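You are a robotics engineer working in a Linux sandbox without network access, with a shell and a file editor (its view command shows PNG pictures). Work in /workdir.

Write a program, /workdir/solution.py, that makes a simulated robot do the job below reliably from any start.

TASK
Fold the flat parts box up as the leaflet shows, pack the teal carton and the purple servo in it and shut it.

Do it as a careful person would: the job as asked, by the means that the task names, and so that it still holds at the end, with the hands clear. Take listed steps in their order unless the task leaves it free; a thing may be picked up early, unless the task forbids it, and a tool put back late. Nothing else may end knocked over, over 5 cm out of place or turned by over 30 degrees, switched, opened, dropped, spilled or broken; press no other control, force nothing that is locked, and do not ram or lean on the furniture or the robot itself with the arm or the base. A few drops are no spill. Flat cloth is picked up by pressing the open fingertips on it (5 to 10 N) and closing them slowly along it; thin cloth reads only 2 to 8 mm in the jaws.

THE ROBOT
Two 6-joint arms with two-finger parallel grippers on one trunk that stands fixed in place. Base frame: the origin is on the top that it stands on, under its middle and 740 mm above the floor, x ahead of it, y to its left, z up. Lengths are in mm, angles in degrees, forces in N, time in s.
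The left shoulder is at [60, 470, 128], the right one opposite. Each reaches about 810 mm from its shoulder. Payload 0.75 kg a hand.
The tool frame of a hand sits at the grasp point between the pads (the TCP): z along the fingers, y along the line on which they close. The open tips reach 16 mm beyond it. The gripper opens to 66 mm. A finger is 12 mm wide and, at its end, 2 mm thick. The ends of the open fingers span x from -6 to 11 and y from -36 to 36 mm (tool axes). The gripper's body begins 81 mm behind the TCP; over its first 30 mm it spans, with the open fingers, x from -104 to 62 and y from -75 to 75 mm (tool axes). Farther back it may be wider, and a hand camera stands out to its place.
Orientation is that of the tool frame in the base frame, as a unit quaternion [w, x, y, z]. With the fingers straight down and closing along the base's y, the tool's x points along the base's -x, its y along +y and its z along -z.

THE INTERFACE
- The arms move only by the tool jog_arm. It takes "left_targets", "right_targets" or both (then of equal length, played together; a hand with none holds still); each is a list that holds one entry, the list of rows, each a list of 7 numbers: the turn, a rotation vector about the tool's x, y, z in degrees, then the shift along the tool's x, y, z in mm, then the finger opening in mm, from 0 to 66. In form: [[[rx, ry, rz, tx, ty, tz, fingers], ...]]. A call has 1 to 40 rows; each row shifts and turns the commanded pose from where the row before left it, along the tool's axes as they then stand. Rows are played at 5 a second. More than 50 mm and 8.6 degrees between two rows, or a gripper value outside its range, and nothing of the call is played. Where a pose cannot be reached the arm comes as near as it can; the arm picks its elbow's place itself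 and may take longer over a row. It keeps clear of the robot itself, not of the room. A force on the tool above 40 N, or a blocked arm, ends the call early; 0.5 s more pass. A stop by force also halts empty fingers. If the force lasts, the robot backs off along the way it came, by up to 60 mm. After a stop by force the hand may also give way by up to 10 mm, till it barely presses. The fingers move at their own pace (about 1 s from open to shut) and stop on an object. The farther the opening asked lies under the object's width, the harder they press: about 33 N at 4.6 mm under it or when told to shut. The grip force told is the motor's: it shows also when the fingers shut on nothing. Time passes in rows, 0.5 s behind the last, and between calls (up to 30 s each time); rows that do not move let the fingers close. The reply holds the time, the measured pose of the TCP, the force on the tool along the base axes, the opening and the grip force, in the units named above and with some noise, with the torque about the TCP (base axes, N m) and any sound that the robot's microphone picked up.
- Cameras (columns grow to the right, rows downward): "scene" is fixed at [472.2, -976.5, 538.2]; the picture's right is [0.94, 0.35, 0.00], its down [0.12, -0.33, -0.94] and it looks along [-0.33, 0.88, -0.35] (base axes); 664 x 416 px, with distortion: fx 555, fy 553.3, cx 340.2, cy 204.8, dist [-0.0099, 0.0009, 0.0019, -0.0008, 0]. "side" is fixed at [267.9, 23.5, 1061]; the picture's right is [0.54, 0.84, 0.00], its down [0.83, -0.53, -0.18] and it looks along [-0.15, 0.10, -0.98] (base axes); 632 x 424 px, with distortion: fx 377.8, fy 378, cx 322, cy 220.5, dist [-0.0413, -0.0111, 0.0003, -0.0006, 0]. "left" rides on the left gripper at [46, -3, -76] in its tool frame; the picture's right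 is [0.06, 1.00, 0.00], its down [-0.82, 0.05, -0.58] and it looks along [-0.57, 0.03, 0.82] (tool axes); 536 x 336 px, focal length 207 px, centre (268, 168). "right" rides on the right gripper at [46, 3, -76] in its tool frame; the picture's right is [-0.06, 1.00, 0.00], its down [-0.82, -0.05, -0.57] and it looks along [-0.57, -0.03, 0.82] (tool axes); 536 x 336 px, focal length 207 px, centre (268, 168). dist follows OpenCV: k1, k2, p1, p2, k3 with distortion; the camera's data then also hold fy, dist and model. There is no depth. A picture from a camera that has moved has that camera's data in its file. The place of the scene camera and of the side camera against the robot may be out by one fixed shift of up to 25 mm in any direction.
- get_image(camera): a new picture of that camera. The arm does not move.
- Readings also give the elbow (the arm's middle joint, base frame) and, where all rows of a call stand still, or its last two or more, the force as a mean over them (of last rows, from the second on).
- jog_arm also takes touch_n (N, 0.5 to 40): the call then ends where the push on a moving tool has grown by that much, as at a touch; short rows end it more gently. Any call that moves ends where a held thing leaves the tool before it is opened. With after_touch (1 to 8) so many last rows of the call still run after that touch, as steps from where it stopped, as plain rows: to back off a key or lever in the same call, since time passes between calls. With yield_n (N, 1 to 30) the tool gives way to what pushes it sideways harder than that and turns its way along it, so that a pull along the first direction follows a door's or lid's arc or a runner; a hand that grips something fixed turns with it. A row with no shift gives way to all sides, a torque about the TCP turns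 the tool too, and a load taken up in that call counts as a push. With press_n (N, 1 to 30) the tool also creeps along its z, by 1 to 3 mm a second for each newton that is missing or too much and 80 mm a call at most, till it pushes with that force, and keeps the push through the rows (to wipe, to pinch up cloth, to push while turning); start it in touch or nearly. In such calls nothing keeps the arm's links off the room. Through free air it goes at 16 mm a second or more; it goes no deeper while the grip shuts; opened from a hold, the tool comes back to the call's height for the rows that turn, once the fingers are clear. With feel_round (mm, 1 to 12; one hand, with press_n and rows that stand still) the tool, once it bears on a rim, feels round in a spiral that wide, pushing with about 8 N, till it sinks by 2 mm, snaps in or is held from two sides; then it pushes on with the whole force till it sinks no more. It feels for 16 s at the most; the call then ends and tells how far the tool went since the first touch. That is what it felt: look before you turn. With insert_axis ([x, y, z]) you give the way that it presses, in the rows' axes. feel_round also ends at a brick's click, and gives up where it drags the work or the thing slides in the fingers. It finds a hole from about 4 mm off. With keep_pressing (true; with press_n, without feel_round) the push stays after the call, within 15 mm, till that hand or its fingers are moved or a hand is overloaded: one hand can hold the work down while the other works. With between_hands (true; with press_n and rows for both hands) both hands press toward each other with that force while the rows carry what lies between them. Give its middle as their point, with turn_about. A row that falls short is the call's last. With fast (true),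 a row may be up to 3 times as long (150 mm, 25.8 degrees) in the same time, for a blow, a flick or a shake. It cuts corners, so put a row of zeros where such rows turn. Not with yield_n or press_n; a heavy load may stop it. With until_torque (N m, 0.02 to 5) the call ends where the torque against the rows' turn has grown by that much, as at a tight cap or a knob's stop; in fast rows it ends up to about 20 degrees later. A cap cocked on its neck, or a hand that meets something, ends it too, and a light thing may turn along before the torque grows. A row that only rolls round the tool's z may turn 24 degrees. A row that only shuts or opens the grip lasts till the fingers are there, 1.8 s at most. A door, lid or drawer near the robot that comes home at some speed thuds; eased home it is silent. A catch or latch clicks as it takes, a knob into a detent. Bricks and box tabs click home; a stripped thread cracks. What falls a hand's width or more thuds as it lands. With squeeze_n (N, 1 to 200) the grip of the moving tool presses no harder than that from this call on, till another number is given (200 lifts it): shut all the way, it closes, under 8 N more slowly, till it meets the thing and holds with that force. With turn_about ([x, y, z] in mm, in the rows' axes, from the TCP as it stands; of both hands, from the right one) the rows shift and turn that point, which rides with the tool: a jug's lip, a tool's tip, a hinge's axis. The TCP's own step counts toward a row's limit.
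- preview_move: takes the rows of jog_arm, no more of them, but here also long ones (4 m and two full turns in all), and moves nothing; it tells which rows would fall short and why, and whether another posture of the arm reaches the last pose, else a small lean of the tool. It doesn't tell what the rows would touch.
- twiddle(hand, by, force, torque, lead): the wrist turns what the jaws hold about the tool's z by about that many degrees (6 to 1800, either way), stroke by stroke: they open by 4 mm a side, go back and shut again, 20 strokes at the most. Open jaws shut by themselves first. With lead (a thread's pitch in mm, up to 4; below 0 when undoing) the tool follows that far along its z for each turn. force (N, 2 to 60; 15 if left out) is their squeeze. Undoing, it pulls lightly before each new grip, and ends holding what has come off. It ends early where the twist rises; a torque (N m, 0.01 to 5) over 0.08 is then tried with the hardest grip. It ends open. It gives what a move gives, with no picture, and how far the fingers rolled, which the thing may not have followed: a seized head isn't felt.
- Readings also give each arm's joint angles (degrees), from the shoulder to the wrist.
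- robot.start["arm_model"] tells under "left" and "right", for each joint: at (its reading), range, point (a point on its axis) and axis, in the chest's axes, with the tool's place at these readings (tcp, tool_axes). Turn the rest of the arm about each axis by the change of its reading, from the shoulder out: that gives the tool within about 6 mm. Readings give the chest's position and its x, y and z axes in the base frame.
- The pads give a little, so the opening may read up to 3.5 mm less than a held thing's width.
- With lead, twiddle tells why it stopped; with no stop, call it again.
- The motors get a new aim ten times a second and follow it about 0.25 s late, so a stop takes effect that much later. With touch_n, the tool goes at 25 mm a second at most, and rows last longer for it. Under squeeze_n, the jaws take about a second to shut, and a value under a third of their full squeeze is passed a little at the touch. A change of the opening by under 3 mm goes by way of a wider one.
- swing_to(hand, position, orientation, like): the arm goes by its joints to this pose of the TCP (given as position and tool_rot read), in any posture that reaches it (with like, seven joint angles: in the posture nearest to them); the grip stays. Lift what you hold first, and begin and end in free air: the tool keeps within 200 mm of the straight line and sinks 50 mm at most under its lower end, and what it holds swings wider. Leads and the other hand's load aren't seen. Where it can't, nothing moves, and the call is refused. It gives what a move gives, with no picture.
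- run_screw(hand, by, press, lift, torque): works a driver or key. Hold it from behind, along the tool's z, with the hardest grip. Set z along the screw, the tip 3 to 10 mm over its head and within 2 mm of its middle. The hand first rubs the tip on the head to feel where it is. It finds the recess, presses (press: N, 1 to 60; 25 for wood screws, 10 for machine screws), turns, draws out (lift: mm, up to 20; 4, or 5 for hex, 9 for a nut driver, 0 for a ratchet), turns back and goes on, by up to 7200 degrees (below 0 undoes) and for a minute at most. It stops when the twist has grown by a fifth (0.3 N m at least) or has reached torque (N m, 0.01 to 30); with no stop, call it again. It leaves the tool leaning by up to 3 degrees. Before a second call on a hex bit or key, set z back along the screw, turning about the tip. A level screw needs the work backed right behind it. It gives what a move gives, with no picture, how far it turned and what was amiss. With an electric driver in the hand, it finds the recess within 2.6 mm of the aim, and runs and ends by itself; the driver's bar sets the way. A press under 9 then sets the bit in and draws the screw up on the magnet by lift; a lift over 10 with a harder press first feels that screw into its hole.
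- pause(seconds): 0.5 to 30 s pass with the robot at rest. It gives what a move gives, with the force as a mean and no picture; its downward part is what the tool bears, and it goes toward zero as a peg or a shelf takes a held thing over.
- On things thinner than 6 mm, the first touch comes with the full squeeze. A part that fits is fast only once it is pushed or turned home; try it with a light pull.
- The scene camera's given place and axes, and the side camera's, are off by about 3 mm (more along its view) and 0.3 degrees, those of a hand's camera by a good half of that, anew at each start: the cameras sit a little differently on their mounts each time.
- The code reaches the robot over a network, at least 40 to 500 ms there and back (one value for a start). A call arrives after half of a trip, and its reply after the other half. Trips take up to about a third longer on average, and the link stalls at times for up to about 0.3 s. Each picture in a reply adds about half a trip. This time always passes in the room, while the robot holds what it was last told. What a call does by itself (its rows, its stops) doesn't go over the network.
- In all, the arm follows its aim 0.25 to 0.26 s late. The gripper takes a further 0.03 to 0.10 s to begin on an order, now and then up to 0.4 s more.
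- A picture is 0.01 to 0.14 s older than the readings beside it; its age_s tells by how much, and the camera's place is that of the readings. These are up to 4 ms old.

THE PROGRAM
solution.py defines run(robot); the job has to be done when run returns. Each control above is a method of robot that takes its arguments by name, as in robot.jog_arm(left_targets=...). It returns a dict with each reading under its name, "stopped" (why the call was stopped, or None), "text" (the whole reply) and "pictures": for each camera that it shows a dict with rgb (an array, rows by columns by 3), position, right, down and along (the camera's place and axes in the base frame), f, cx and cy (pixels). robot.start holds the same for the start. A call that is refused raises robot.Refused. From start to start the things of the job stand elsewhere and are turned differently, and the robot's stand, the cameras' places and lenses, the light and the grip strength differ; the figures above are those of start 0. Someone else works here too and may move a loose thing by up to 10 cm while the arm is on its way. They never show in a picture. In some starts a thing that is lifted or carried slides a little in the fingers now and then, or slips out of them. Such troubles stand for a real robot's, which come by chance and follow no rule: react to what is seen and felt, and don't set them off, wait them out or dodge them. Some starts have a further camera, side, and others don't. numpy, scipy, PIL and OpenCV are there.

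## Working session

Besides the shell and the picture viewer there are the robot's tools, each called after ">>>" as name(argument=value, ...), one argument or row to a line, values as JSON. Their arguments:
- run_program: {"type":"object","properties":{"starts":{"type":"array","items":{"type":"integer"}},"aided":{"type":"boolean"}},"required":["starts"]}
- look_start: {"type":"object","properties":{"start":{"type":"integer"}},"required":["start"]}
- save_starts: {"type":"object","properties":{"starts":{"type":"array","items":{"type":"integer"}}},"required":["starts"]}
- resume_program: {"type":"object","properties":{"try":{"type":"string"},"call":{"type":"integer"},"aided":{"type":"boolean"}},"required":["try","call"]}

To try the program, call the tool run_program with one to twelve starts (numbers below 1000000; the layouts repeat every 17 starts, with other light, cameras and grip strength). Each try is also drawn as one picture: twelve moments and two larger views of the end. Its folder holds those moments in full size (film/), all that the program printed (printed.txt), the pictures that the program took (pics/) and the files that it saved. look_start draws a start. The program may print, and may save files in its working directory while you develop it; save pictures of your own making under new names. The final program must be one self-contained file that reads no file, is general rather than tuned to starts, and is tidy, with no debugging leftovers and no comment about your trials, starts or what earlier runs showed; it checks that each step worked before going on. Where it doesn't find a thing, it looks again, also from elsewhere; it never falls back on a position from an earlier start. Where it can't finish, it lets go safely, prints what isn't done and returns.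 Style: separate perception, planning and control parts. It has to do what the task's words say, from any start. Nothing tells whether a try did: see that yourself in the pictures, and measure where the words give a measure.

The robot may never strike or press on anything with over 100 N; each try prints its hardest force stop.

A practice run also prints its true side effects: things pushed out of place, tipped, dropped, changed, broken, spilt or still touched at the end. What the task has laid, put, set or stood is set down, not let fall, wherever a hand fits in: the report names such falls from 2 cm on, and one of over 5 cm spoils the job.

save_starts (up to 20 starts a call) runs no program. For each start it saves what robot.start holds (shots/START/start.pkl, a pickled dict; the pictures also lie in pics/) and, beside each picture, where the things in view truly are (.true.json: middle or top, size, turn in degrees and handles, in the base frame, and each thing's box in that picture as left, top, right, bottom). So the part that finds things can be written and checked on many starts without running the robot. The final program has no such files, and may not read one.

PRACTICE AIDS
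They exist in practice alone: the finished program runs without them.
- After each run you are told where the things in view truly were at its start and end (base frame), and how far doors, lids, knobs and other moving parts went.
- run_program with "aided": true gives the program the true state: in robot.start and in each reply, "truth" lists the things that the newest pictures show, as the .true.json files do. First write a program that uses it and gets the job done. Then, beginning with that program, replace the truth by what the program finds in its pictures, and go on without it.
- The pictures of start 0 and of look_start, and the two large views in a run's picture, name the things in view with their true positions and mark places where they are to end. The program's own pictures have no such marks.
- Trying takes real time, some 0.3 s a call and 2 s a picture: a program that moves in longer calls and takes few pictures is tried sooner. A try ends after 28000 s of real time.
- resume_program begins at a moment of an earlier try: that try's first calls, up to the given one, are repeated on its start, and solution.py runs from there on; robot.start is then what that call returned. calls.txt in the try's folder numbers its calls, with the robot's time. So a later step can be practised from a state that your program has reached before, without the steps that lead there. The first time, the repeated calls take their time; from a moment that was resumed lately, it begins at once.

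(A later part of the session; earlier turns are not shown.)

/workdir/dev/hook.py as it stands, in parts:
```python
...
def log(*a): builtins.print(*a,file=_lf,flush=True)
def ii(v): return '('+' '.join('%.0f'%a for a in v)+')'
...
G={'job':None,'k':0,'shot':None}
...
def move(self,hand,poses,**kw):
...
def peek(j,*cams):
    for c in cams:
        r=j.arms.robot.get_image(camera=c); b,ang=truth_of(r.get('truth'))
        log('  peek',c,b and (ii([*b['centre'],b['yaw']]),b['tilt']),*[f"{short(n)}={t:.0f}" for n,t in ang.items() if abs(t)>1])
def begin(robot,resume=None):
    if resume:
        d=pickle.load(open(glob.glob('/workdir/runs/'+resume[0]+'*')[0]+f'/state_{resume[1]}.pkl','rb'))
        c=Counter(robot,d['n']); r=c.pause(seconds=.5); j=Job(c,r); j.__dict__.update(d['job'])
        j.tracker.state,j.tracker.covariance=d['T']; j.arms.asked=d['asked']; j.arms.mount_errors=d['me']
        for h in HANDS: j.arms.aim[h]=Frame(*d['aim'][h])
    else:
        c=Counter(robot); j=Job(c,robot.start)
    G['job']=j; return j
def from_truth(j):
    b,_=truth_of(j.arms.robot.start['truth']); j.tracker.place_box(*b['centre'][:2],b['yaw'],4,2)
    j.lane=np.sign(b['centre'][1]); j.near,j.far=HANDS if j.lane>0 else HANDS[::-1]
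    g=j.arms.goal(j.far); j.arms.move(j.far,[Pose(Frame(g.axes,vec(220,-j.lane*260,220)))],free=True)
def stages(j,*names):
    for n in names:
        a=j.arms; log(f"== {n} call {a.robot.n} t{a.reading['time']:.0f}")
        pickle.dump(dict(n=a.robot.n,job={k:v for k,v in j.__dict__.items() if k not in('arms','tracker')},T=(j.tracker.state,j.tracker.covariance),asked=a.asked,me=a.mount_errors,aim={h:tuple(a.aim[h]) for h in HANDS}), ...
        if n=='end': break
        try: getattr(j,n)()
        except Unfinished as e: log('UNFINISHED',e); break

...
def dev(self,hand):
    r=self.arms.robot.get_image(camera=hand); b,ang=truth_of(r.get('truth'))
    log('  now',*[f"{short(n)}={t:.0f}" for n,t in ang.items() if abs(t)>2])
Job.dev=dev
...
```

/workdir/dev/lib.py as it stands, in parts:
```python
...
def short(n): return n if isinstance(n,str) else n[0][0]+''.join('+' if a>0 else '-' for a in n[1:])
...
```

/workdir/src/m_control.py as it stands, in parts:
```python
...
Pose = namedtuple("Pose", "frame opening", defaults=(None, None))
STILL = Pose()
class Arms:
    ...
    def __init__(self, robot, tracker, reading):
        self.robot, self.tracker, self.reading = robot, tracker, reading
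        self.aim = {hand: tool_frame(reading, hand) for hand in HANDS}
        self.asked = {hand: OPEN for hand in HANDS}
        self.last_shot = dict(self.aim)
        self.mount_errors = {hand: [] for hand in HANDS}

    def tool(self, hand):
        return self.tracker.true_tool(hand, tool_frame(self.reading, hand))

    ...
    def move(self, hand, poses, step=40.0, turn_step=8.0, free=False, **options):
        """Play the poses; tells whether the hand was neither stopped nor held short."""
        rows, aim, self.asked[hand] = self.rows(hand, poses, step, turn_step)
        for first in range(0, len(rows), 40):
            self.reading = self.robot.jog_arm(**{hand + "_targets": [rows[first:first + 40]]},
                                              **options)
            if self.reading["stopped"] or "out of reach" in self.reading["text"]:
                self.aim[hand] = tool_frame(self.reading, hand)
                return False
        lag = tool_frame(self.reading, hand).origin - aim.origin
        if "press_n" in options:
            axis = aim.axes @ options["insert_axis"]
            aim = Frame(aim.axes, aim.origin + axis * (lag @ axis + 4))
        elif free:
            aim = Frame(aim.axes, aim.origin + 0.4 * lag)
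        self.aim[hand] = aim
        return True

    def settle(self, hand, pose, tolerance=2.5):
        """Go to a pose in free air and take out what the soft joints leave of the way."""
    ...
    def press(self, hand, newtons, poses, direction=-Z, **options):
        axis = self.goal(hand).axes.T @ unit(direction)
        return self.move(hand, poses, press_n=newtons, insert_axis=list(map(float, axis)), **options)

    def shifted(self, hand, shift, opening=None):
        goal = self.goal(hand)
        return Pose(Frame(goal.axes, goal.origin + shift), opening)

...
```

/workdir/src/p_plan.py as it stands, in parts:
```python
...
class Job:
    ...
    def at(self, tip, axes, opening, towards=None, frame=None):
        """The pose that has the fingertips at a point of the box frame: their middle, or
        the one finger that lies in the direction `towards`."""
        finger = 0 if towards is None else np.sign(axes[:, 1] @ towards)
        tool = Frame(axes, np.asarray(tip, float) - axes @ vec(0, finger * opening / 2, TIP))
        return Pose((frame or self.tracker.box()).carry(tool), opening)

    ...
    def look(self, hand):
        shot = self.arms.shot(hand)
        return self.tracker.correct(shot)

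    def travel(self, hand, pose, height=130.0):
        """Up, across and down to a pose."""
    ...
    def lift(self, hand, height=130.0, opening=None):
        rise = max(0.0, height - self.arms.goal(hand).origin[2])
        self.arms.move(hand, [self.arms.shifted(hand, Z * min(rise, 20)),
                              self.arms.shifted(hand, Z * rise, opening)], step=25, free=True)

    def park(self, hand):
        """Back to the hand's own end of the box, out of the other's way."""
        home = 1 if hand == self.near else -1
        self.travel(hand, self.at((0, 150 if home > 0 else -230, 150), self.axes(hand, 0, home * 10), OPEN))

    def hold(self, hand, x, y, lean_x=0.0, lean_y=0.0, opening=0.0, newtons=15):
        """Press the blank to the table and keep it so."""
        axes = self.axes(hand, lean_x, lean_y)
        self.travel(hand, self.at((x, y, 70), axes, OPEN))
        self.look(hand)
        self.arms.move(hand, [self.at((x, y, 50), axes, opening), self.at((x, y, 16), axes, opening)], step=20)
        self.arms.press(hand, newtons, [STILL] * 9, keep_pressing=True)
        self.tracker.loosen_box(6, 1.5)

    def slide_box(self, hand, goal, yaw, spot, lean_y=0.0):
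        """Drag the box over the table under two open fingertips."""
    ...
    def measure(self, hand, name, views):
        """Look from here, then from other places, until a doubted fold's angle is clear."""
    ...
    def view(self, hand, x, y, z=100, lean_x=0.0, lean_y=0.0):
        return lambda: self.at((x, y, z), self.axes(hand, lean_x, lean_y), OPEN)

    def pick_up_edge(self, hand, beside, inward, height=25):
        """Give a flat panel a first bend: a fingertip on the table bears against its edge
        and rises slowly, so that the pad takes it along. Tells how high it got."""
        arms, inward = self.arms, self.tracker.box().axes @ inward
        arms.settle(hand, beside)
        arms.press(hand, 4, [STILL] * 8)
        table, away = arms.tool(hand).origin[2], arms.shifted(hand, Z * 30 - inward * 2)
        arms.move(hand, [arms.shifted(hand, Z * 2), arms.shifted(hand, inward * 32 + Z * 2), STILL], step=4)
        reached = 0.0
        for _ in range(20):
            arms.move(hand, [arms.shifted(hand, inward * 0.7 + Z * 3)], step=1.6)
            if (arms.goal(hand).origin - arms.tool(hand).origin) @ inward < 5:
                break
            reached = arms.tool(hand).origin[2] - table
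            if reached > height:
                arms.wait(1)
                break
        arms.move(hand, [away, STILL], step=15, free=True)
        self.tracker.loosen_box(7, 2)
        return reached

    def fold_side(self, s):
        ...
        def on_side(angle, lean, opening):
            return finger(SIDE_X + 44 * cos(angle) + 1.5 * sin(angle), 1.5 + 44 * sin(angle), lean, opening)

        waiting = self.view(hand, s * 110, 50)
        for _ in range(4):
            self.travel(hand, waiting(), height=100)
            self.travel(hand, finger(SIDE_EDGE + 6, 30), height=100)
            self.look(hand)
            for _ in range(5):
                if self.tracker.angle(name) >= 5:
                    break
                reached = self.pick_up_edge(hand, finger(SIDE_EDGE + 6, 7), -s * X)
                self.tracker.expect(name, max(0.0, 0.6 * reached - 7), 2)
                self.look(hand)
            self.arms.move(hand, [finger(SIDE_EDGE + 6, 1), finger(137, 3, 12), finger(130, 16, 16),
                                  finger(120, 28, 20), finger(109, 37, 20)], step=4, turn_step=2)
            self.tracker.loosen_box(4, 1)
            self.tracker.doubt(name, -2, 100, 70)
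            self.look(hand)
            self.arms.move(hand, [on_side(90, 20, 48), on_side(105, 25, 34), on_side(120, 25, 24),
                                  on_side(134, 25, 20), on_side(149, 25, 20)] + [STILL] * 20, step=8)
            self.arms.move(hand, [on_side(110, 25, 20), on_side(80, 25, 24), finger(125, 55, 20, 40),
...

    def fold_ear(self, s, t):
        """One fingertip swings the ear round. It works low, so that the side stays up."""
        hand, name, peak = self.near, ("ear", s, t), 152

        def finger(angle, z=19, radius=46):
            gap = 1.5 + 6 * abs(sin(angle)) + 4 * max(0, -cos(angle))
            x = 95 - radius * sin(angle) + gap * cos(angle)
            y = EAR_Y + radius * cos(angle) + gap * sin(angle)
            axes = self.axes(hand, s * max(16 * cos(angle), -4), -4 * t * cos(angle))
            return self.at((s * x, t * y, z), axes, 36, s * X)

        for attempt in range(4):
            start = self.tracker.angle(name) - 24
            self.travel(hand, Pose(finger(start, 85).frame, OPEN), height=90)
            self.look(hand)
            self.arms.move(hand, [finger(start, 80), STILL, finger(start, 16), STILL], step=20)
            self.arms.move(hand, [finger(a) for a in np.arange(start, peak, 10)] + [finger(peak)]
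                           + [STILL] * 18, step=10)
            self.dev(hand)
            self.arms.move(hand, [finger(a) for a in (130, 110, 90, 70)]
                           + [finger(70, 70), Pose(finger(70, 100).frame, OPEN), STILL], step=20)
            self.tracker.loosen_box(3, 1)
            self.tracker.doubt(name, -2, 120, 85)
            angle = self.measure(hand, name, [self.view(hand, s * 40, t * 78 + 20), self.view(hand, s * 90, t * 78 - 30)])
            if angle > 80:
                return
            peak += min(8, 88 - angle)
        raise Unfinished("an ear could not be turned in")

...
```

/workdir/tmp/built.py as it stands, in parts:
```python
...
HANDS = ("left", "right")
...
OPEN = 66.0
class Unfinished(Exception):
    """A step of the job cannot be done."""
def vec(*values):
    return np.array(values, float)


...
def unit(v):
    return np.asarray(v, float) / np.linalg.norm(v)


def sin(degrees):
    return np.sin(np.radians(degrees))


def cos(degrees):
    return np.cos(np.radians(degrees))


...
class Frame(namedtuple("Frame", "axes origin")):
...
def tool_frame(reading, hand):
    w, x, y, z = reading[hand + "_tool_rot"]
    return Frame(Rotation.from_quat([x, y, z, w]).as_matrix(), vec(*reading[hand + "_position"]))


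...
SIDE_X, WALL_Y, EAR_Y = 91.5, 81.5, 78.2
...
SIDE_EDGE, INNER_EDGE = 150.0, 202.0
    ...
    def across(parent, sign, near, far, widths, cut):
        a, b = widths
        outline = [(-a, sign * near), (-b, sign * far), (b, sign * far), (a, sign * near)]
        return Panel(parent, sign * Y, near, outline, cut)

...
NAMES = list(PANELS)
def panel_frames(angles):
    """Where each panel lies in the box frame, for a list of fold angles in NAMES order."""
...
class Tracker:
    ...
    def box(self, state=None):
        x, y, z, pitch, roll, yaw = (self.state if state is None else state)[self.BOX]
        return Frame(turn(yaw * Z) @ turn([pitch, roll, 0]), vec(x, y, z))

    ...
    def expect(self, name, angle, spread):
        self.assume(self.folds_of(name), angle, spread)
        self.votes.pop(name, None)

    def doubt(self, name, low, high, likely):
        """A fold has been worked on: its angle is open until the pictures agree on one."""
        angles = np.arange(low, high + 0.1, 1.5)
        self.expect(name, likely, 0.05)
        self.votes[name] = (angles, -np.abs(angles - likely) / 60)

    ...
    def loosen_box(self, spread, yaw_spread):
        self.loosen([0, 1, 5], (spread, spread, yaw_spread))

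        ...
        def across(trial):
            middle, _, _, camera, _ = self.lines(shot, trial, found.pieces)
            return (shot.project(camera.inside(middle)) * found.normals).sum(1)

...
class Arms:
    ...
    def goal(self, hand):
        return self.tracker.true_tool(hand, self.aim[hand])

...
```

View /workdir/tmp/m.png

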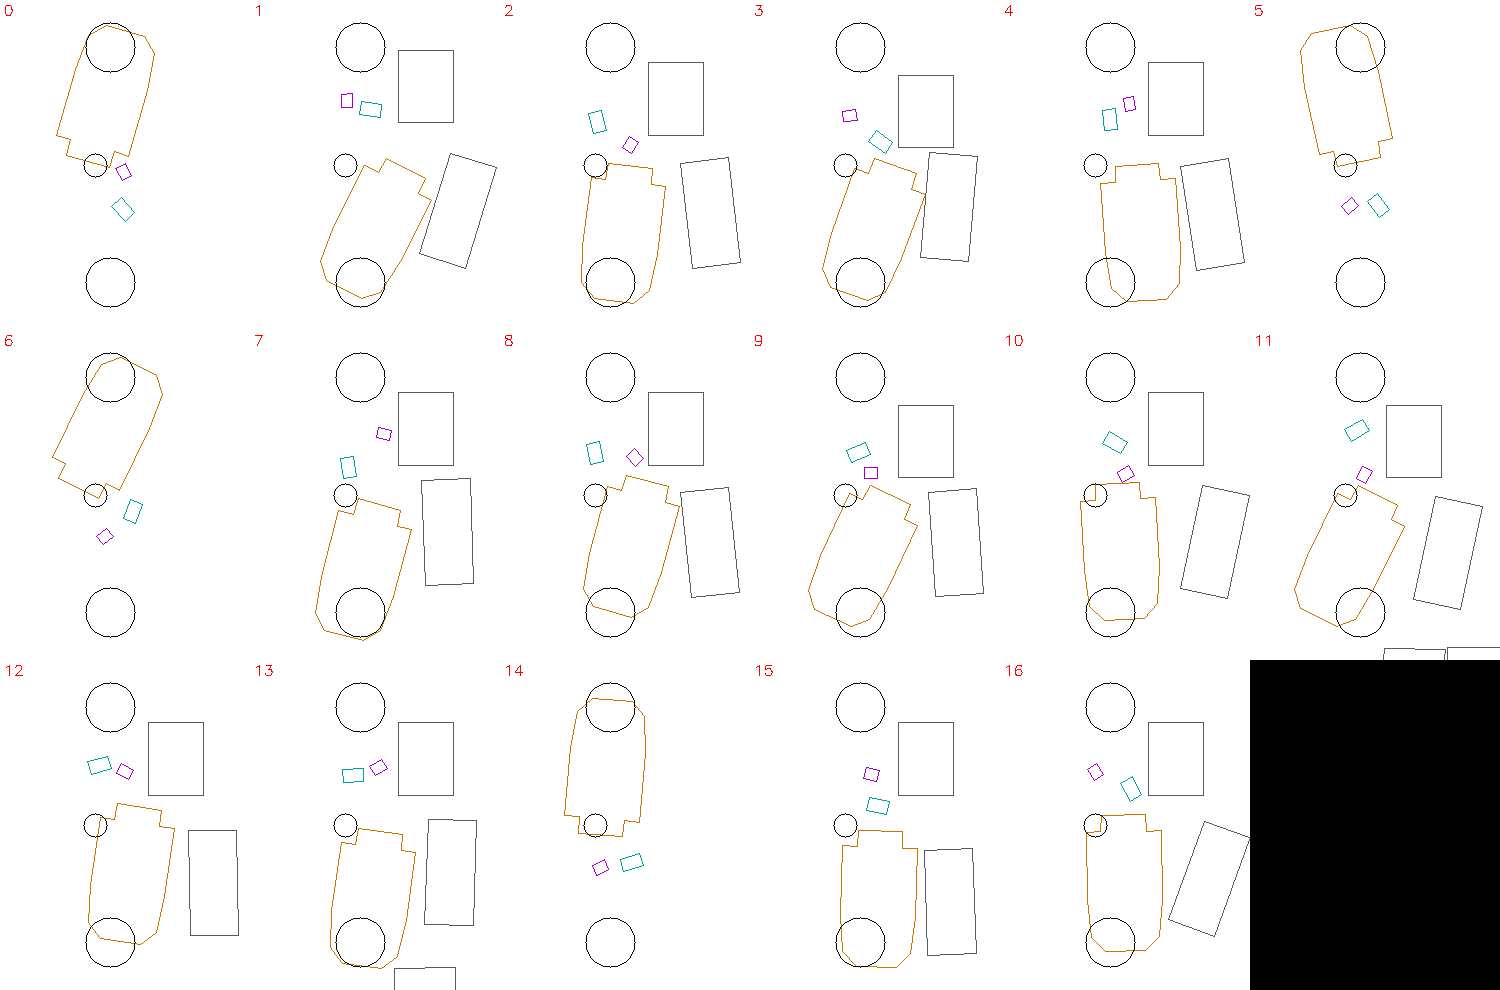

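```bash
cd /workdir; python3 - <<'E'
s=open('src/p_plan.py').read()
s=s.replace('''    def hold(self, hand, x, y, lean_x=0.0, lean_y=0.0, opening=0.0, newtons=15):
        """Press the blank to the table and keep it so."""
        axes = self.axes(hand, lean_x, lean_y)
        self.travel(hand, self.at((x, y, 70), axes, OPEN))
        self.look(hand)
        self.arms.move(hand, [self.at((x, y, 50), axes, opening), self.at((x, y, 16), axes, opening)], step=20)
        self.arms.press(hand, newtons, [STILL] * 9, keep_pressing=True)
        self.tracker.loosen_box(6, 1.5)
''','''    def across(self, hand, lean_y=0.0):
        """Tool axes that close along Y, with the gripper's bracket away from the mast."""
        home = 1 if hand == self.near else -1
        return self.axes(hand, 0, lean_y, 90 * home * self.lane)

    def hold(self, hand, x, y, axes, opening=0.0, newtons=25):
        """Press the blank to the table and keep it so."""
        self.travel(hand, self.at((x, y, 85), axes, OPEN))
        self.look(hand)
        self.arms.move(hand, [self.at((x, y, 80), axes, opening), STILL, STILL,
                              self.at((x, y, 16), axes, opening)], step=20)
        self.arms.keep_pressing(hand, newtons, 9)
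        self.tracker.loosen_box(6, 1.5)

    def let_go(self, hand):
        self.arms.pressing.pop(hand, None)
        self.lift(hand)
        self.tracker.loosen_box(10, 2)

    def drag(self, hand, goal, shift_after=(0, 0)):
        """Pull the box along under the fingertips that hold it down."""
        shift = vec(*goal, 0) - self.tracker.box().origin * [1, 1, 0]
        before = self.arms.tool(hand).origin
        self.arms.press(hand, 10, [STILL, self.arms.shifted(hand, shift + 8 * unit(shift)),
                                   self.arms.shifted(hand, shift)], step=8)
        self.tracker.state[:2] += (self.arms.tool(hand).origin - before)[:2]
        self.tracker.loosen_box(6, 3)
''')
i=s.index('    def fold_ear(self'); 
s=s[:i]+'''    def fold_ear(self, s, t, wanted, peak):
        """One fingertip swings the ear round. It works low, so that the side stays up."""
        hand, name = self.near if t > 0 else self.far, ("ear", s, t)

        def finger(angle, z=19, radius=46):
            gap = 1.5 + 6 * abs(sin(angle)) + 4 * max(0, -cos(angle))
            x = 95 - radius * sin(angle) + gap * cos(angle)
            y = EAR_Y + radius * cos(angle) + gap * sin(angle)
            lean_y = -4 * cos(angle) if t > 0 else -14
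            roll = s * np.interp(angle, (60, 120), (0, 25)) if t > 0 else 0
            axes = self.axes(hand, s * max(16 * cos(angle), -4), lean_y, roll)
            return self.at((s * x, t * y, z), axes, 36, s * X)

        for attempt in range(3):
            start = self.tracker.angle(name) - 24
            self.travel(hand, Pose(finger(start, 85).frame, OPEN), height=90)
            self.look(hand)
            self.arms.move(hand, [finger(start, 80), STILL, finger(start, 16 if t > 0 else 24), STILL], step=20)
            if t < 0:
                self.arms.settle(hand, finger(start, 20), tolerance=4)
            self.arms.move(hand, [finger(a) for a in np.arange(start, peak, 10)] + [finger(peak)]
                           + [STILL] * 10, step=10)
            self.dev(hand)
            self.arms.move(hand, [finger(a) for a in (130, 110, 90, 70)]
                           + [finger(70, 70), Pose(finger(70, 100).frame, OPEN), STILL], step=20)
            self.tracker.loosen_box(3, 1)
            self.tracker.doubt(name, -2, 120, 80)
            angle = self.measure(hand, name, [self.view(hand, s * 40, t * 98, lean_y=min(0, 14 * t)),
                                              self.view(hand, s * 90, t * 60, lean_y=min(0, 14 * t))])
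            if angle > wanted:
                return
            peak += min(8, wanted + 8 - angle)
        raise Unfinished("an ear could not be turned in")

    def on_panel(self, name, point, **folds):
        """Where a point of the flat blank lies in the box frame with these folds changed."""
        angles = [folds.get(each, self.tracker.angle(each)) for each in NAMES]
        return panel_frames(angles)[name](point)

    def raise_front_wall(self):
        hand = self.far

        def finger(y, z, lean=7):
            return self.at((0, y, z), self.across(hand, -lean), OPEN, -Y)

        def under_wall(angle):
            _, y, z = self.on_panel("inner", (0, 16 - INNER_EDGE, 0), front=angle, top=0, inner=0)
            return finger(y, z, 20)

        self.travel(hand, finger(-INNER_EDGE - 6, 30), height=100)
        self.look(hand)
        for _ in range(4):
            if self.tracker.angle("front") >= 4:
                break
            reached = self.pick_up_edge(hand, finger(-INNER_EDGE - 6, 7), Y, height=50)
            self.tracker.expect("front", max(0.0, 0.3 * reached - 8), 2)
            self.look(hand)
        self.arms.settle(hand, finger(-INNER_EDGE - 8, 8), tolerance=4)
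        self.arms.move(hand, [finger(-INNER_EDGE - 6, 3), finger(12 - INNER_EDGE, 4, 12)]
                       + [under_wall(a) for a in (10, 20, 30)], step=4, turn_step=2)
        self.dev(hand)
        self.arms.move(hand, [under_wall(a) for a in range(40, 101, 10)] + [STILL] * 10, step=8)
        self.dev(hand)
        self.arms.move(hand, [under_wall(80), under_wall(60), finger(-185, 75, 20),
                              finger(-185, 125, 20), STILL], step=20)
        self.tracker.loosen_box(4, 1)
        self.tracker.doubt("front", -2, 95, 52)
        self.tracker.expect("top", 0, 4)
        self.measure(hand, "front", [self.view(hand, 0, -150, 140, lean_y=-10)])

    def tuck_inner_wall(self):
        """The inner finger rolls the wall over; the outer one comes down behind the front
        wall, and the two pinch the tabs home."""
        hand, x = self.far, -15 * self.lane

        def finger(front, over, lean, opening, gap=2.0):
            tip = self.on_panel("inner", (x, 18 - INNER_EDGE, -gap), front=front, top=over / 2, inner=over / 2)
            return self.at(tip, self.across(hand, -lean), opening, Y)

        def pinch(opening, y=-84, z=26, lean=0):
            return self.at((x, y, z), self.across(hand, -lean), max(opening, 9), -Y)._replace(opening=opening)

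        rest = self.tracker.angle("front")
        self.travel(hand, finger(rest, 0, 30, OPEN, 24), height=135)
        self.look(hand)
        self.arms.settle(hand, finger(rest, 0, 30, 56, 16), tolerance=4)
        self.arms.move(hand, [finger(a, 5, 30, 56, 4) for a in np.arange(rest, 92, 10)]
                       + [finger(93, g, 30 - g / 9, 56) for g in range(20, 91, 14)], step=6)
        self.dev(hand)
        self.arms.move(hand, [finger(92, 105, 17, 52), finger(92, 120, 14, 48), finger(92, 135, 10, 44)], step=4)
        self.dev(hand)
        self.arms.move(hand, [pinch(34, -87, 28, 6), pinch(24, -86, 26, 3), pinch(14, -85), pinch(0), STILL, STILL], step=3)
        self.dev(hand)
        self.arms.move(hand, [pinch(0, -76), pinch(0, -92), pinch(0), STILL], step=3)
        self.dev(hand)
        self.arms.move(hand, [pinch(0)._replace(opening=30), STILL, STILL], step=3)
        self.dev(hand)
        self.lift(hand, 120, OPEN)
        self.tracker.doubt("front", 30, 100, 90)
        self.tracker.doubt("top", 0, 95, 90)
        self.look(hand)

    def prepare(self):
        self.slide_box(self.near, vec(145, self.lane * 195), 90 - self.lane * 90, (0, 40))

    def fold_sides(self):
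        self.park(self.near)
        self.hold(self.far, 4, -68, self.axes(self.far, 0, -28), opening=46)
        for s in (-1, 1):
            self.fold_side(s)

    def fold_back_ears(self):
        for s in (-1, 1):
            self.fold_ear(s, 1, 76, 152)

    def fold_front_ears(self):
        self.park(self.near)
        self.let_go(self.far)
        self.travel(self.far, self.view(self.far, 0, -150, 110, lean_y=-14)())
        self.hold(self.near, 0, 35, self.across(self.near, 8))
        for s in (-1, 1):
            self.fold_ear(s, -1, 64, 145)

    def fold_front(self):
        self.raise_front_wall()

    def advance(self):
        self.travel(self.far, self.at((0, -260, 150), self.across(self.far, -20), OPEN))
        self.drag(self.near, vec(160, self.lane * 125))
        self.let_go(self.near)
        self.hold(self.near, 15 * self.lane, 55, self.across(self.near, 10))
'''
open('src/p_plan.py','w').write(s)
s=open('src/m_control.py').read()
s=s.replace('''        self.mount_errors = {hand: [] for hand in HANDS}
''','''        self.mount_errors = {hand: [] for hand in HANDS}
        self.pressing = {}
''')
s=s.replace('''                self.aim[hand] = tool_frame(self.reading, hand)
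                return False
''','''                self.aim[hand] = tool_frame(self.reading, hand)
                for other in set(self.pressing) - {hand}:
                    self.keep_pressing(other, self.pressing.pop(other), 4)
                return False
''')
s=s.replace('''    def shifted(self''','''    def keep_pressing(self, hand, newtons, rows):
        """Press down and stay so; the push is renewed when the other hand's stop ends it."""
        self.pressing.pop(hand, None)
        self.press(hand, newtons, [STILL] * rows, keep_pressing=True)
        self.pressing[hand] = newtons

    def shifted(self''')
open('src/m_control.py','w').write(s)
s=open('dev/hook.py').read()
s=s.replace("j.arms.mount_errors=d['me']","j.arms.mount_errors=d['me']; j.arms.pressing=d.get('pressing',{j.far:25})")
s=s.replace("me=a.mount_errors,aim","me=a.mount_errors,pressing=a.pressing,aim")
s=s.replace('''    log('  now',*[f"{short(n)}={t:.0f}" for n,t in ang.items() if abs(t)>2])''','''    old=G.setdefault('nowang',{})
    log('  now',b and 'T'+ii([*b['centre'],b['yaw'],b['tilt']]),*[f"{short(n)}={t:.0f}" for n,t in ang.items() if abs(t-old.get(n,0))>1.5]); old.update(ang)''')
open('dev/hook.py','w').write(s)
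E
cat > solution.py <<'E'
exec(open('/workdir/dev/hook.py').read())
def run(robot):
    G['cheat']=1; G['mute']=('slide_box',); G['maxfails']=2
    j=begin(robot,('029_start4','fold_back_ears'))
    stages(j,'fold_back_ears','fold_front_ears','fold_front','advance','tuck_inner_wall','end'); peek(j,'scene')
E
python3 -c "exec(open('/workdir/dev/lib.py').read())"
```

```text
(no output)
```

>>> resume_program(
  try="029_start4",
  call=84,
  aided=true,
)

```text
start 4: the program ran to its end; ended at 194 s after 33 calls; force stops 1, the hardest at 40 N; side effects: none; picture: runs/030_start4/film.png
truly, at the start (base frame, mm): flat parts box middle [182.0, -202.0, 2.0], turned -176.0 degrees; teal carton middle [59.0, 181.0, 8.0], turned -84.0 degrees; flat parts box inside top [182.0, -204.0, 3.0], turned -176.0 degrees; purple servo middle [138.0, 244.0, 10.0], turned -82.0 degrees; flat parts box left front ear middle [294.0, -86.0, 2.0], turned to -0.0 degrees (shut 90.0, open 0.0); red t-shirt middle [337.0, 247.0, 40.0]; flat parts box inner wall middle [169.0, -27.0, 2.0], turned to -0.0 degrees (shut 90.0, open 0.0); box leaflet middle [470.0, -198.0, 133.0], turned -81.0 degrees; flat parts box wall top middle [172.0, -59.0, 2.0], turned to -0.0 degrees (shut 90.0, open 0.0); white basket middle [325.0, 265.0, 30.0], turned -90.0 degrees; flat parts box front wall middle [174.0, -91.0, 2.0], turned to -0.0 degrees (shut 90.0, open 0.0); flat parts box left side middle [303.0, -193.0, 2.0], turned to 0.0 degrees (shut 90.0, open 0.0); flat parts box left back ear middle [310.0, -300.0, 2.0], turned to 0.0 degrees (shut 90.0, open 0.0); flat parts box back wall middle [191.0, -312.0, 2.0], turned to -0.0 degrees (shut 90.0, open 0.0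); flat parts box left lid wing middle [308.0, -413.0, 2.0], turned to 0.0 degrees (shut 90.0, open 0.0); flat parts box lid middle [198.0, -418.0, 2.0], turned to 0.0 degrees (shut 90.0, open 0.0)
truly, at the end (base frame, mm): flat parts box middle [96.0, -88.0, 2.0], turned 122.0 degrees; teal carton middle [59.0, 181.0, 8.0], turned -84.0 degrees; flat parts box inside top [95.0, -89.0, 3.0], turned 122.0 degrees; purple servo middle [138.0, 244.0, 10.0], turned -82.0 degrees; flat parts box left side middle [148.0, -172.0, 30.0], turned to 77.6 degrees (shut 90.0, open 0.0); flat parts box left front ear middle [239.0, -115.0, 30.0], turned to -0.7 degrees (shut 90.0, open 0.0); flat parts box left back ear middle [56.0, -228.0, 30.0], turned to 1.4 degrees (shut 90.0, open 0.0); flat parts box front wall middle [191.0, -30.0, 2.0], turned to -0.0 degrees (shut 90.0, open 0.0); flat parts box wall top middle [218.0, -13.0, 2.0], turned to 0.0 degrees (shut 90.0, open 0.0); flat parts box back wall middle [2.0, -147.0, 2.0], turned to 0.0 degrees (shut 90.0, open 0.0); flat parts box inner wall middle [245.0, 4.0, 2.0], turned to 0.0 degrees (shut 90.0, open 0.0); flat parts box right side middle [33.0, 14.0, 5.0], turned to 6.1 degrees (shut 90.0, open 0.0); flat parts box left lid wing middle [-33.0, -297.0, 2.0], turned to 0.1 degrees (shut 90.0, open 0.0); flat parts box right front ear middle [125.0, 71.0, 5.0], turned to 0.1 degrees (shut 90.0, open 0.0); flat parts box lid middle [-88.0, -202.0, 2.0], turned to -0.0 degrees (shut 90.0, open 0.0); flat parts box right back ear middle [-59.0, -43.0, 5.0], turned to 0.1 degrees (shut 90.0, open 0.0)
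truly, parts that move: flat parts box left front ear turns from 90 (shut) to 0 (open) degrees: -0 at the start, -8.5 to -0 on the way, -0.7 at the end; flat parts box inner wall turns from 90 (shut) to 0 (open) degrees: -0 at the start, -0 to -0 on the way, 0 at the end; flat parts box wall top turns from 90 (shut) to 0 (open) degrees: -0 at the start, -0 to -0 on the way, 0 at the end; flat parts box front wall turns from 90 (shut) to 0 (open) degrees: -0 at the start, -0 to 0.6 on the way, -0 at the end; flat parts box left side turns from 90 (shut) to 0 (open) degrees: 0 at the start, 0 to 138.9 on the way, 77.6 at the end; flat parts box left back ear turns from 90 (shut) to 0 (open) degrees: 0 at the start, -8.5 to 1.5 on the way, 1.4 at the end; flat parts box back wall turns from 90 (shut) to 0 (open) degrees: -0 at the start, -0.4 to -0 on the way, 0 at the end; flat parts box left lid wing turns from 90 (shut) to 0 (open) degrees: 0 at the start, 0 to 0.1 on the way, 0.1 at the end
```

```bash
cd /workdir; W=170 dev/L
```

```text
/workdir/runs/030_start4
== fold_back_ears call 85 t130
 L1r 67/160 (153 -212 182) T(150 -211 -179) s-=78/78 s+=6/77
#88 fold_ear847 N (-89 109 21) lag(11 -9 -0) F(-2 -1 5) g36 
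#89 fold_ear850 N (-32 33 16) lag(18 -1 -2) F(5 7 1) g36 
 now T(100 -186 2 169 0) s-=79 s+=6
#91 fold_ear853 N (-23 97 96) lag(13 -2 -5) F(-0 -0 -8) g65 
 L2r 67/149 (102 -190 169) T(98 -187 168) e-+=1/1[1]
 L3r 66/154 (103 -191 170) T(98 -187 168) e-+=1/1[5]
 L4r 76/173 (101 -190 170) T(98 -187 168)
#97 fold_ear847 N (-95 116 24) lag(4 -3 3) F(-2 -2 6) g36 
#98 fold_ear850 N (-46 45 13) lag(9 14 -6) F(2 21 -6) g36 
 now T(80 -144 2 150 0) s-=77
#100 fold_ear853 N (-32 103 99) lag(4 4 -3) F(-0 0 -8) g65 
 L5r 69/160 (80 -154 148) T(73 -145 148) e-+=1/6[0]
 L6r 59/127 (81 -154 148) T(73 -145 148) e-+=1/2[4]
 L7r 53/110 (80 -153 148) T(73 -145 148) e-+=1/2[6]
 L8r 75/165 (79 -153 148) T(73 -145 148)
#108 fold_ear847 N (-96 116 25) lag(2 -4 5) F(0 -2 5) g36 
#109 fold_ear850 N (-53 39 15) lag(9 11 -3) F(-1 16 -6) g36 
 now T(107 -89 2 125 0)
#111 fold_ear853 N (-35 102 99) lag(2 3 -2) F(-0 -0 -8) g65 
 L9r 20/130 (107 -108 127) T(96 -88 122) e-+=1/22[2]
 L10r 54/118 (105 -102 126) T(96 -88 122) e-+=1/4[2]
 L11r 45/101 (104 -103 125) T(96 -88 122) e-+=1/4[3]
UNFINISHED an ear could not be turned in
 peek scene ('(96 -88 2 122)', 0) s-=78 e-+=1 s+=6
117 193.5 s get_image
```

```bash
cd /workdir; grep -l pick_up_edge runs/02*/log.txt; grep -E "pick_up|picked| L" runs/027_start4/log.txt | cut -c1-90 | head -70
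```

```text
runs/021_start12/log.txt
runs/022_start12/log.txt
runs/022_start4/log.txt
runs/026_start12/log.txt
runs/026_start4/log.txt
```

```bash
cd /workdir; sed 's/pick_up_edge/p/' runs/026_start4/log.txt | cut -c1-70 | grep -E "^#[0-9]+ p[0-9]| L" | awk '{printf "%s | ", $0; if (NR%2==0) print ""}' | head -50
```

```text
  L1r  43/129 (183 -204 -176) T(182 -202 -176) |   L2r  55/148 (143 -189 183) T(140 -185 -177) | 
  L3l  67/143 (141 -191 183) T(140 -185 -177) |   L4r  22/51 (139 -197 182) T(142 -199 -176) | 
#19 p717 N (-124 -41 7) lag(-1 -1 4) F(-1 -2 7) g66   | #20 p724 N (-115 -33 6) lag(-22 6 1) F(-18 -9 -0) g66   | 
#21 p725 N (-103 -27 36) lag(-17 12 -3) F(-11 -2 -5) g66   | #22 p726 N (-126 -38 12) lag(-2 1 5) F(-2 -2 4) g66   | 
  L5r  26/60 (132 -204 180) T(132 -207 -179) s-=72/72[5] |   L6r  28/56 (132 -205 180) T(132 -208 -179) | 
  L7r  24/62 (132 -205 180) T(132 -208 -179) s-=83/84[3] e--=-4/0 e-+= |   L8r  26/55 (131 -204 179) T(132 -208 -179) s-=83/73[4] | 
  L9r  21/54 (135 -208 180) T(132 -208 -179) | #44 p717 N (123 -40 6) lag(-1 -1 4) F(1 -0 6) g66   | 
#45 p724 N (112 -40 6) lag(19 0 2) F(15 -9 -0) g66   | #46 p725 N (86 -34 35) lag(0 6 -3) F(0 -1 -8) g66   | 
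#47 p726 N (123 -39 11) lag(-1 1 5) F(1 -2 6) g66   |   L10r  28/59 (145 -212 182) T(144 -210 -177) s+=0/1[3] | 
  L11r  32/68 (145 -211 182) T(144 -210 -177) s+=0/-0[9] |   L12r  27/65 (145 -212 182) T(144 -210 -177) | 
#59 p717 N (123 -40 6) lag(0 -1 4) F(1 -2 3) g66   | #60 p724 N (114 -41 6) lag(21 -1 2) F(15 -8 -4) g66   | 
#61 p725 N (85 -35 36) lag(0 4 -2) F(0 -1 -8) g66   | #62 p726 N (123 -39 11) lag(0 0 5) F(1 -3 6) g66   | 
  L13r  28/60 (153 -213 183) T(153 -210 -176) s+=0/-0[3] |   L14r  32/68 (153 -213 183) T(153 -210 -176) s+=0/-0[9] | 
  L15r  26/64 (154 -214 183) T(153 -210 -176) | #74 p717 N (124 -41 7) lag(1 -1 4) F(1 -1 4) g66   | 
#75 p724 N (115 -41 7) lag(22 -1 2) F(17 -8 -1) g66   | #76 p725 N (86 -36 37) lag(1 4 -1) F(0 -1 -7) g66   | 
#77 p726 N (122 -41 12) lag(-1 -1 6) F(1 -3 5) g66   |   L16r  29/61 (159 -214 183) T(158 -210 -175) s+=0/-0[4] | 
  L17r  34/71 (159 -214 184) T(158 -210 -175) s+=0/-0[8] |   L18r  27/65 (160 -215 183) T(158 -210 -175) | 
#89 p717 N (123 -42 7) lag(0 -3 4) F(0 -1 7) g66   | #90 p724 N (116 -44 6) lag(22 -4 2) F(17 -9 0) g66   | 
#91 p725 N (87 -36 36) lag(2 4 -3) F(0 0 -8) g66   | #92 p726 N (123 -41 10) lag(-0 -2 3) F(1 -3 5) g66   | 
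  L19r  27/60 (166 -215 185) T(164 -209 -173) s+=5/2[2] |   L20r  33/70 (166 -215 185) T(164 -209 -173) s+=5/1[5] | 
  L21r  27/65 (166 -215 185) T(164 -209 -173) | #103 p717 N (123 -41 7) lag(0 -1 4) F(0 -4 3) g66   | 
#104 p724 N (115 -41 7) lag(22 -1 2) F(15 -6 -2) g66   | #105 p725 N (101 -39 40) lag(16 1 1) F(11 -1 -3) g66   | 
#106 p726 N (124 -41 14) lag(1 -1 7) F(2 -2 5) g66   |   L22r  30/61 (169 -215 185) T(167 -209 -173) s+=78/78[6] | 
  L23r  69/161 (167 -211 186) T(166 -209 -173) |   L24r  53/149 (127 -187 183) T(124 -182 -176) e-+=21/20[4] | 
  L25r  65/174 (127 -186 183) T(124 -182 -176) | 
```

```bash
cd /workdir; python3 - <<'E'
s=open('src/p_plan.py').read()
s=s.replace('''        reached = 0.0
        for _ in range(20):
            arms.move(hand, [arms.shifted(hand, inward * 0.7 + Z * 3)], step=1.6)
            if (arms.goal(hand).origin - arms.tool(hand).origin) @ inward < 5:
                break
''','''        reached, lag = 0.0, 20.0
        for _ in range(24):
            push = np.clip(0.7 + 0.4 * (18 - lag), 0.7, 2.5)
            arms.move(hand, [arms.shifted(hand, inward * push + Z * 3)], step=2)
            lag = (arms.goal(hand).origin - arms.tool(hand).origin) @ inward
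            if lag < 5:
                break
''')
s=s.replace('''                if self.tracker.angle(name) >= 5:
                    break
                reached = self.pick_up_edge(hand, finger(SIDE_EDGE + 6, 7), -s * X)
                self.tracker.expect(name, max(0.0, 0.6 * reached - 7), 2)
''','''                if self.tracker.angle(name) >= 6.5:
                    break
                reached = self.pick_up_edge(hand, finger(SIDE_EDGE + 6, 7), -s * X, 27)
                self.tracker.expect(name, max(0.0, 0.9 * reached - 15), 1.5)
''')
s=s.replace('''            self.look(hand)
            self.arms.move(hand, [on_side(90''','''            self.look(hand)
            if self.tracker.angle(name) < 20:
                self.lift(hand, 100)
                self.tracker.expect(name, self.tracker.angle(name), 2)
                continue
            self.arms.move(hand, [on_side(90''')
open('src/p_plan.py','w').write(s)
E
cat > solution.py <<'E'
exec(open('/workdir/dev/hook.py').read())
def run(robot):
    G['cheat']=1; G['mute']=('slide_box','pick_up_edge','fold_side'); G['maxfails']=2
    j=begin(robot); from_truth(j)
    stages(j,'prepare','fold_sides','fold_back_ears','fold_front_ears','fold_front','advance','tuck_inner_wall','end'); peek(j,'scene')
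E
python3 -c "exec(open('/workdir/dev/lib.py').read())"
```

```text
(no output)
```

>>> run_program(
  starts=[4,12],
  aided=true,
)

```text
start 4: the program ran to its end; ended at 164 s after 106 calls; force stops 1, the hardest at 44 N; side effects: post box is still touched; post box right back ear is still touched; picture: runs/031_start4/film.png
truly, at the start (base frame, mm): flat parts box middle [182.0, -202.0, 2.0], turned -176.0 degrees; teal carton middle [59.0, 181.0, 8.0], turned -84.0 degrees; flat parts box inside top [182.0, -204.0, 3.0], turned -176.0 degrees; purple servo middle [138.0, 244.0, 10.0], turned -82.0 degrees; flat parts box left front ear middle [294.0, -86.0, 2.0], turned to -0.0 degrees (shut 90.0, open 0.0); red t-shirt middle [337.0, 247.0, 40.0]; flat parts box inner wall middle [169.0, -27.0, 2.0], turned to -0.0 degrees (shut 90.0, open 0.0); box leaflet middle [470.0, -198.0, 133.0], turned -81.0 degrees; flat parts box wall top middle [172.0, -59.0, 2.0], turned to -0.0 degrees (shut 90.0, open 0.0); white basket middle [325.0, 265.0, 30.0], turned -90.0 degrees; flat parts box front wall middle [174.0, -91.0, 2.0], turned to -0.0 degrees (shut 90.0, open 0.0); flat parts box left side middle [303.0, -193.0, 2.0], turned to 0.0 degrees (shut 90.0, open 0.0); flat parts box left back ear middle [310.0, -300.0, 2.0], turned to 0.0 degrees (shut 90.0, open 0.0); flat parts box back wall middle [191.0, -312.0, 2.0], turned to -0.0 degrees (shut 90.0, open 0.0); flat parts box left lid wing middle [308.0, -413.0, 2.0], turned to 0.0 degrees (shut 90.0, open 0.0); flat parts box lid middle [198.0, -418.0, 2.0], turned to 0.0 degrees (shut 90.0, open 0.0)
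truly, at the end (base frame, mm): flat parts box middle [175.0, -214.0, 2.0], turned -172.0 degrees; teal carton middle [59.0, 181.0, 8.0], turned -84.0 degrees; flat parts box inside top [176.0, -216.0, 3.0], turned -172.0 degrees; purple servo middle [138.0, 244.0, 10.0], turned -82.0 degrees; flat parts box front wall middle [160.0, -104.0, 2.0], turned to 0.5 degrees (shut 90.0, open 0.0); flat parts box right back ear middle [100.0, -333.0, 31.0], turned to 6.5 degrees (shut 90.0, open 0.0); flat parts box right side middle [82.0, -227.0, 31.0], turned to 84.0 degrees (shut 90.0, open 0.0); flat parts box wall top middle [155.0, -72.0, 2.0], turned to -0.0 degrees (shut 90.0, open 0.0); flat parts box right front ear middle [66.0, -121.0, 30.0], turned to -0.6 degrees (shut 90.0, open 0.0); flat parts box back wall middle [191.0, -324.0, 2.0], turned to -0.0 degrees (shut 90.0, open 0.0); flat parts box inner wall middle [151.0, -41.0, 2.0], turned to -0.0 degrees (shut 90.0, open 0.0); flat parts box left front ear middle [260.0, -93.0, 29.0], turned to -0.6 degrees (shut 90.0, open 0.0); flat parts box left side middle [275.0, -200.0, 29.0], turned to 71.7 degrees (shut 90.0, open 0.0); flat parts box left back ear middle [259.0, -286.0, 38.0], turned to 80.2 degrees (shut 90.0, open 0.0); flat parts box right lid wing middle [97.0, -447.0, 2.0], turned to 0.2 degrees (shut 90.0, open 0.0); flat parts box lid middle [205.0, -428.0, 2.0], turned to -0.0 degrees (shut 90.0, open 0.0)
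truly, parts that move: flat parts box left front ear turns from 90 (shut) to 0 (open) degrees: -0 at the start, -10.7 to -0 on the way, -0.6 at the end; flat parts box inner wall turns from 90 (shut) to 0 (open) degrees: -0 at the start, -0 to -0 on the way, -0 at the end; flat parts box wall top turns from 90 (shut) to 0 (open) degrees: -0 at the start, -0 to -0 on the way, -0 at the end; flat parts box front wall turns from 90 (shut) to 0 (open) degrees: -0 at the start, -0 to 1.1 on the way, 0.5 at the end; flat parts box left side turns from 90 (shut) to 0 (open) degrees: 0 at the start, 0 to 140 on the way, 71.7 at the end; flat parts box left back ear turns from 90 (shut) to 0 (open) degrees: 0 at the start, -10.7 to 145.6 on the way, 80.2 at the end; flat parts box back wall turns from 90 (shut) to 0 (open) degrees: -0 at the start, -0.8 to -0 on the way, -0 at the end; flat parts box left lid wing turns from 90 (shut) to 0 (open) degrees: 0 at the start, 0 to 0.1 on the way, 0.1 at the end

start 12: the program ran to its end; ended at 177 s after 98 calls; force stops 1, the hardest at 56 N; side effects: post box is still touched; picture: runs/031_start12/film.png
truly, at the start (base frame, mm): flat parts box middle [150.0, -128.0, 2.0], turned 172.0 degrees; teal carton middle [18.0, 239.0, 8.0], turned 15.0 degrees; flat parts box inside top [150.0, -130.0, 3.0], turned 172.0 degrees; purple servo middle [119.0, 213.0, 10.0], turned -28.0 degrees; red t-shirt middle [337.0, 247.0, 40.0]; flat parts box left side middle [270.0, -146.0, 2.0], turned to 0.0 degrees (shut 90.0, open 0.0); box leaflet middle [475.0, -232.0, 133.0], turned -89.0 degrees; flat parts box left front ear middle [285.0, -40.0, 2.0], turned to -0.0 degrees (shut 90.0, open 0.0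); white basket middle [325.0, 265.0, 30.0], turned -90.0 degrees; flat parts box left back ear middle [254.0, -253.0, 2.0], turned to 0.0 degrees (shut 90.0, open 0.0); flat parts box front wall middle [167.0, -19.0, 2.0], turned to -0.0 degrees (shut 90.0, open 0.0); flat parts box wall top middle [171.0, 13.0, 2.0], turned to -0.0 degrees (shut 90.0, open 0.0); flat parts box inner wall middle [176.0, 45.0, 2.0], turned to -0.0 degrees (shut 90.0, open 0.0); flat parts box back wall middle [134.0, -238.0, 2.0], turned to -0.0 degrees (shut 90.0, open 0.0); flat parts box left lid wing middle [226.0, -362.0, 2.0], turned to 0.0 degrees (shut 90.0, open 0.0); flat parts box right side middle [31.0, -111.0, 2.0], turned to -0.0 degrees (shut 90.0, open 0.0)
truly, at the end (base frame, mm): flat parts box middle [171.0, -228.0, 2.0], turned 178.0 degrees; teal carton middle [18.0, 239.0, 8.0], turned 15.0 degrees; flat parts box inside top [171.0, -230.0, 3.0], turned 178.0 degrees; purple servo middle [119.0, 213.0, 10.0], turned -28.0 degrees; flat parts box front wall middle [175.0, -118.0, 2.0], turned to 0.3 degrees (shut 90.0, open 0.0); flat parts box right back ear middle [81.0, -330.0, 32.0], turned to 23.0 degrees (shut 90.0, open 0.0); flat parts box wall top middle [176.0, -85.0, 2.0], turned to -0.1 degrees (shut 90.0, open 0.0); flat parts box right front ear middle [77.0, -117.0, 30.0], turned to -0.9 degrees (shut 90.0, open 0.0); flat parts box inner wall middle [177.0, -53.0, 2.0], turned to -0.0 degrees (shut 90.0, open 0.0); flat parts box right side middle [74.0, -225.0, 30.0], turned to 79.3 degrees (shut 90.0, open 0.0); flat parts box left front ear middle [275.0, -124.0, 29.0], turned to -0.5 degrees (shut 90.0, open 0.0); flat parts box back wall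 middle [167.0, -339.0, 2.0], turned to -0.0 degrees (shut 90.0, open 0.0); flat parts box left side middle [271.0, -232.0, 29.0], turned to 71.5 degrees (shut 90.0, open 0.0); flat parts box right lid wing middle [53.0, -444.0, 2.0], turned to 0.2 degrees (shut 90.0, open 0.0); flat parts box lid middle [163.0, -444.0, 2.0], turned to -0.0 degrees (shut 90.0, open 0.0); flat parts box left back ear middle [241.0, -313.0, 38.0], turned to 81.6 degrees (shut 90.0, open 0.0)
truly, parts that move: flat parts box left side turns from 90 (shut) to 0 (open) degrees: 0 at the start, 0 to 139.5 on the way, 71.5 at the end; flat parts box left front ear turns from 90 (shut) to 0 (open) degrees: -0 at the start, -9.6 to -0 on the way, -0.5 at the end; flat parts box left back ear turns from 90 (shut) to 0 (open) degrees: 0 at the start, -9.6 to 146.7 on the way, 81.6 at the end; flat parts box front wall turns from 90 (shut) to 0 (open) degrees: -0 at the start, -0 to 1 on the way, 0.3 at the end; flat parts box wall top turns from 90 (shut) to 0 (open) degrees: -0 at the start, -0.1 to -0 on the way, -0.1 at the end; flat parts box inner wall turns from 90 (shut) to 0 (open) degrees: -0 at the start, -0 to -0 on the way, -0 at the end; flat parts box back wall turns from 90 (shut) to 0 (open) degrees: -0 at the start, -1 to 0.1 on the way, -0 at the end; flat parts box left lid wing turns from 90 (shut) to 0 (open) degrees: 0 at the start, 0 to 0.1 on the way, 0.1 at the end
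```

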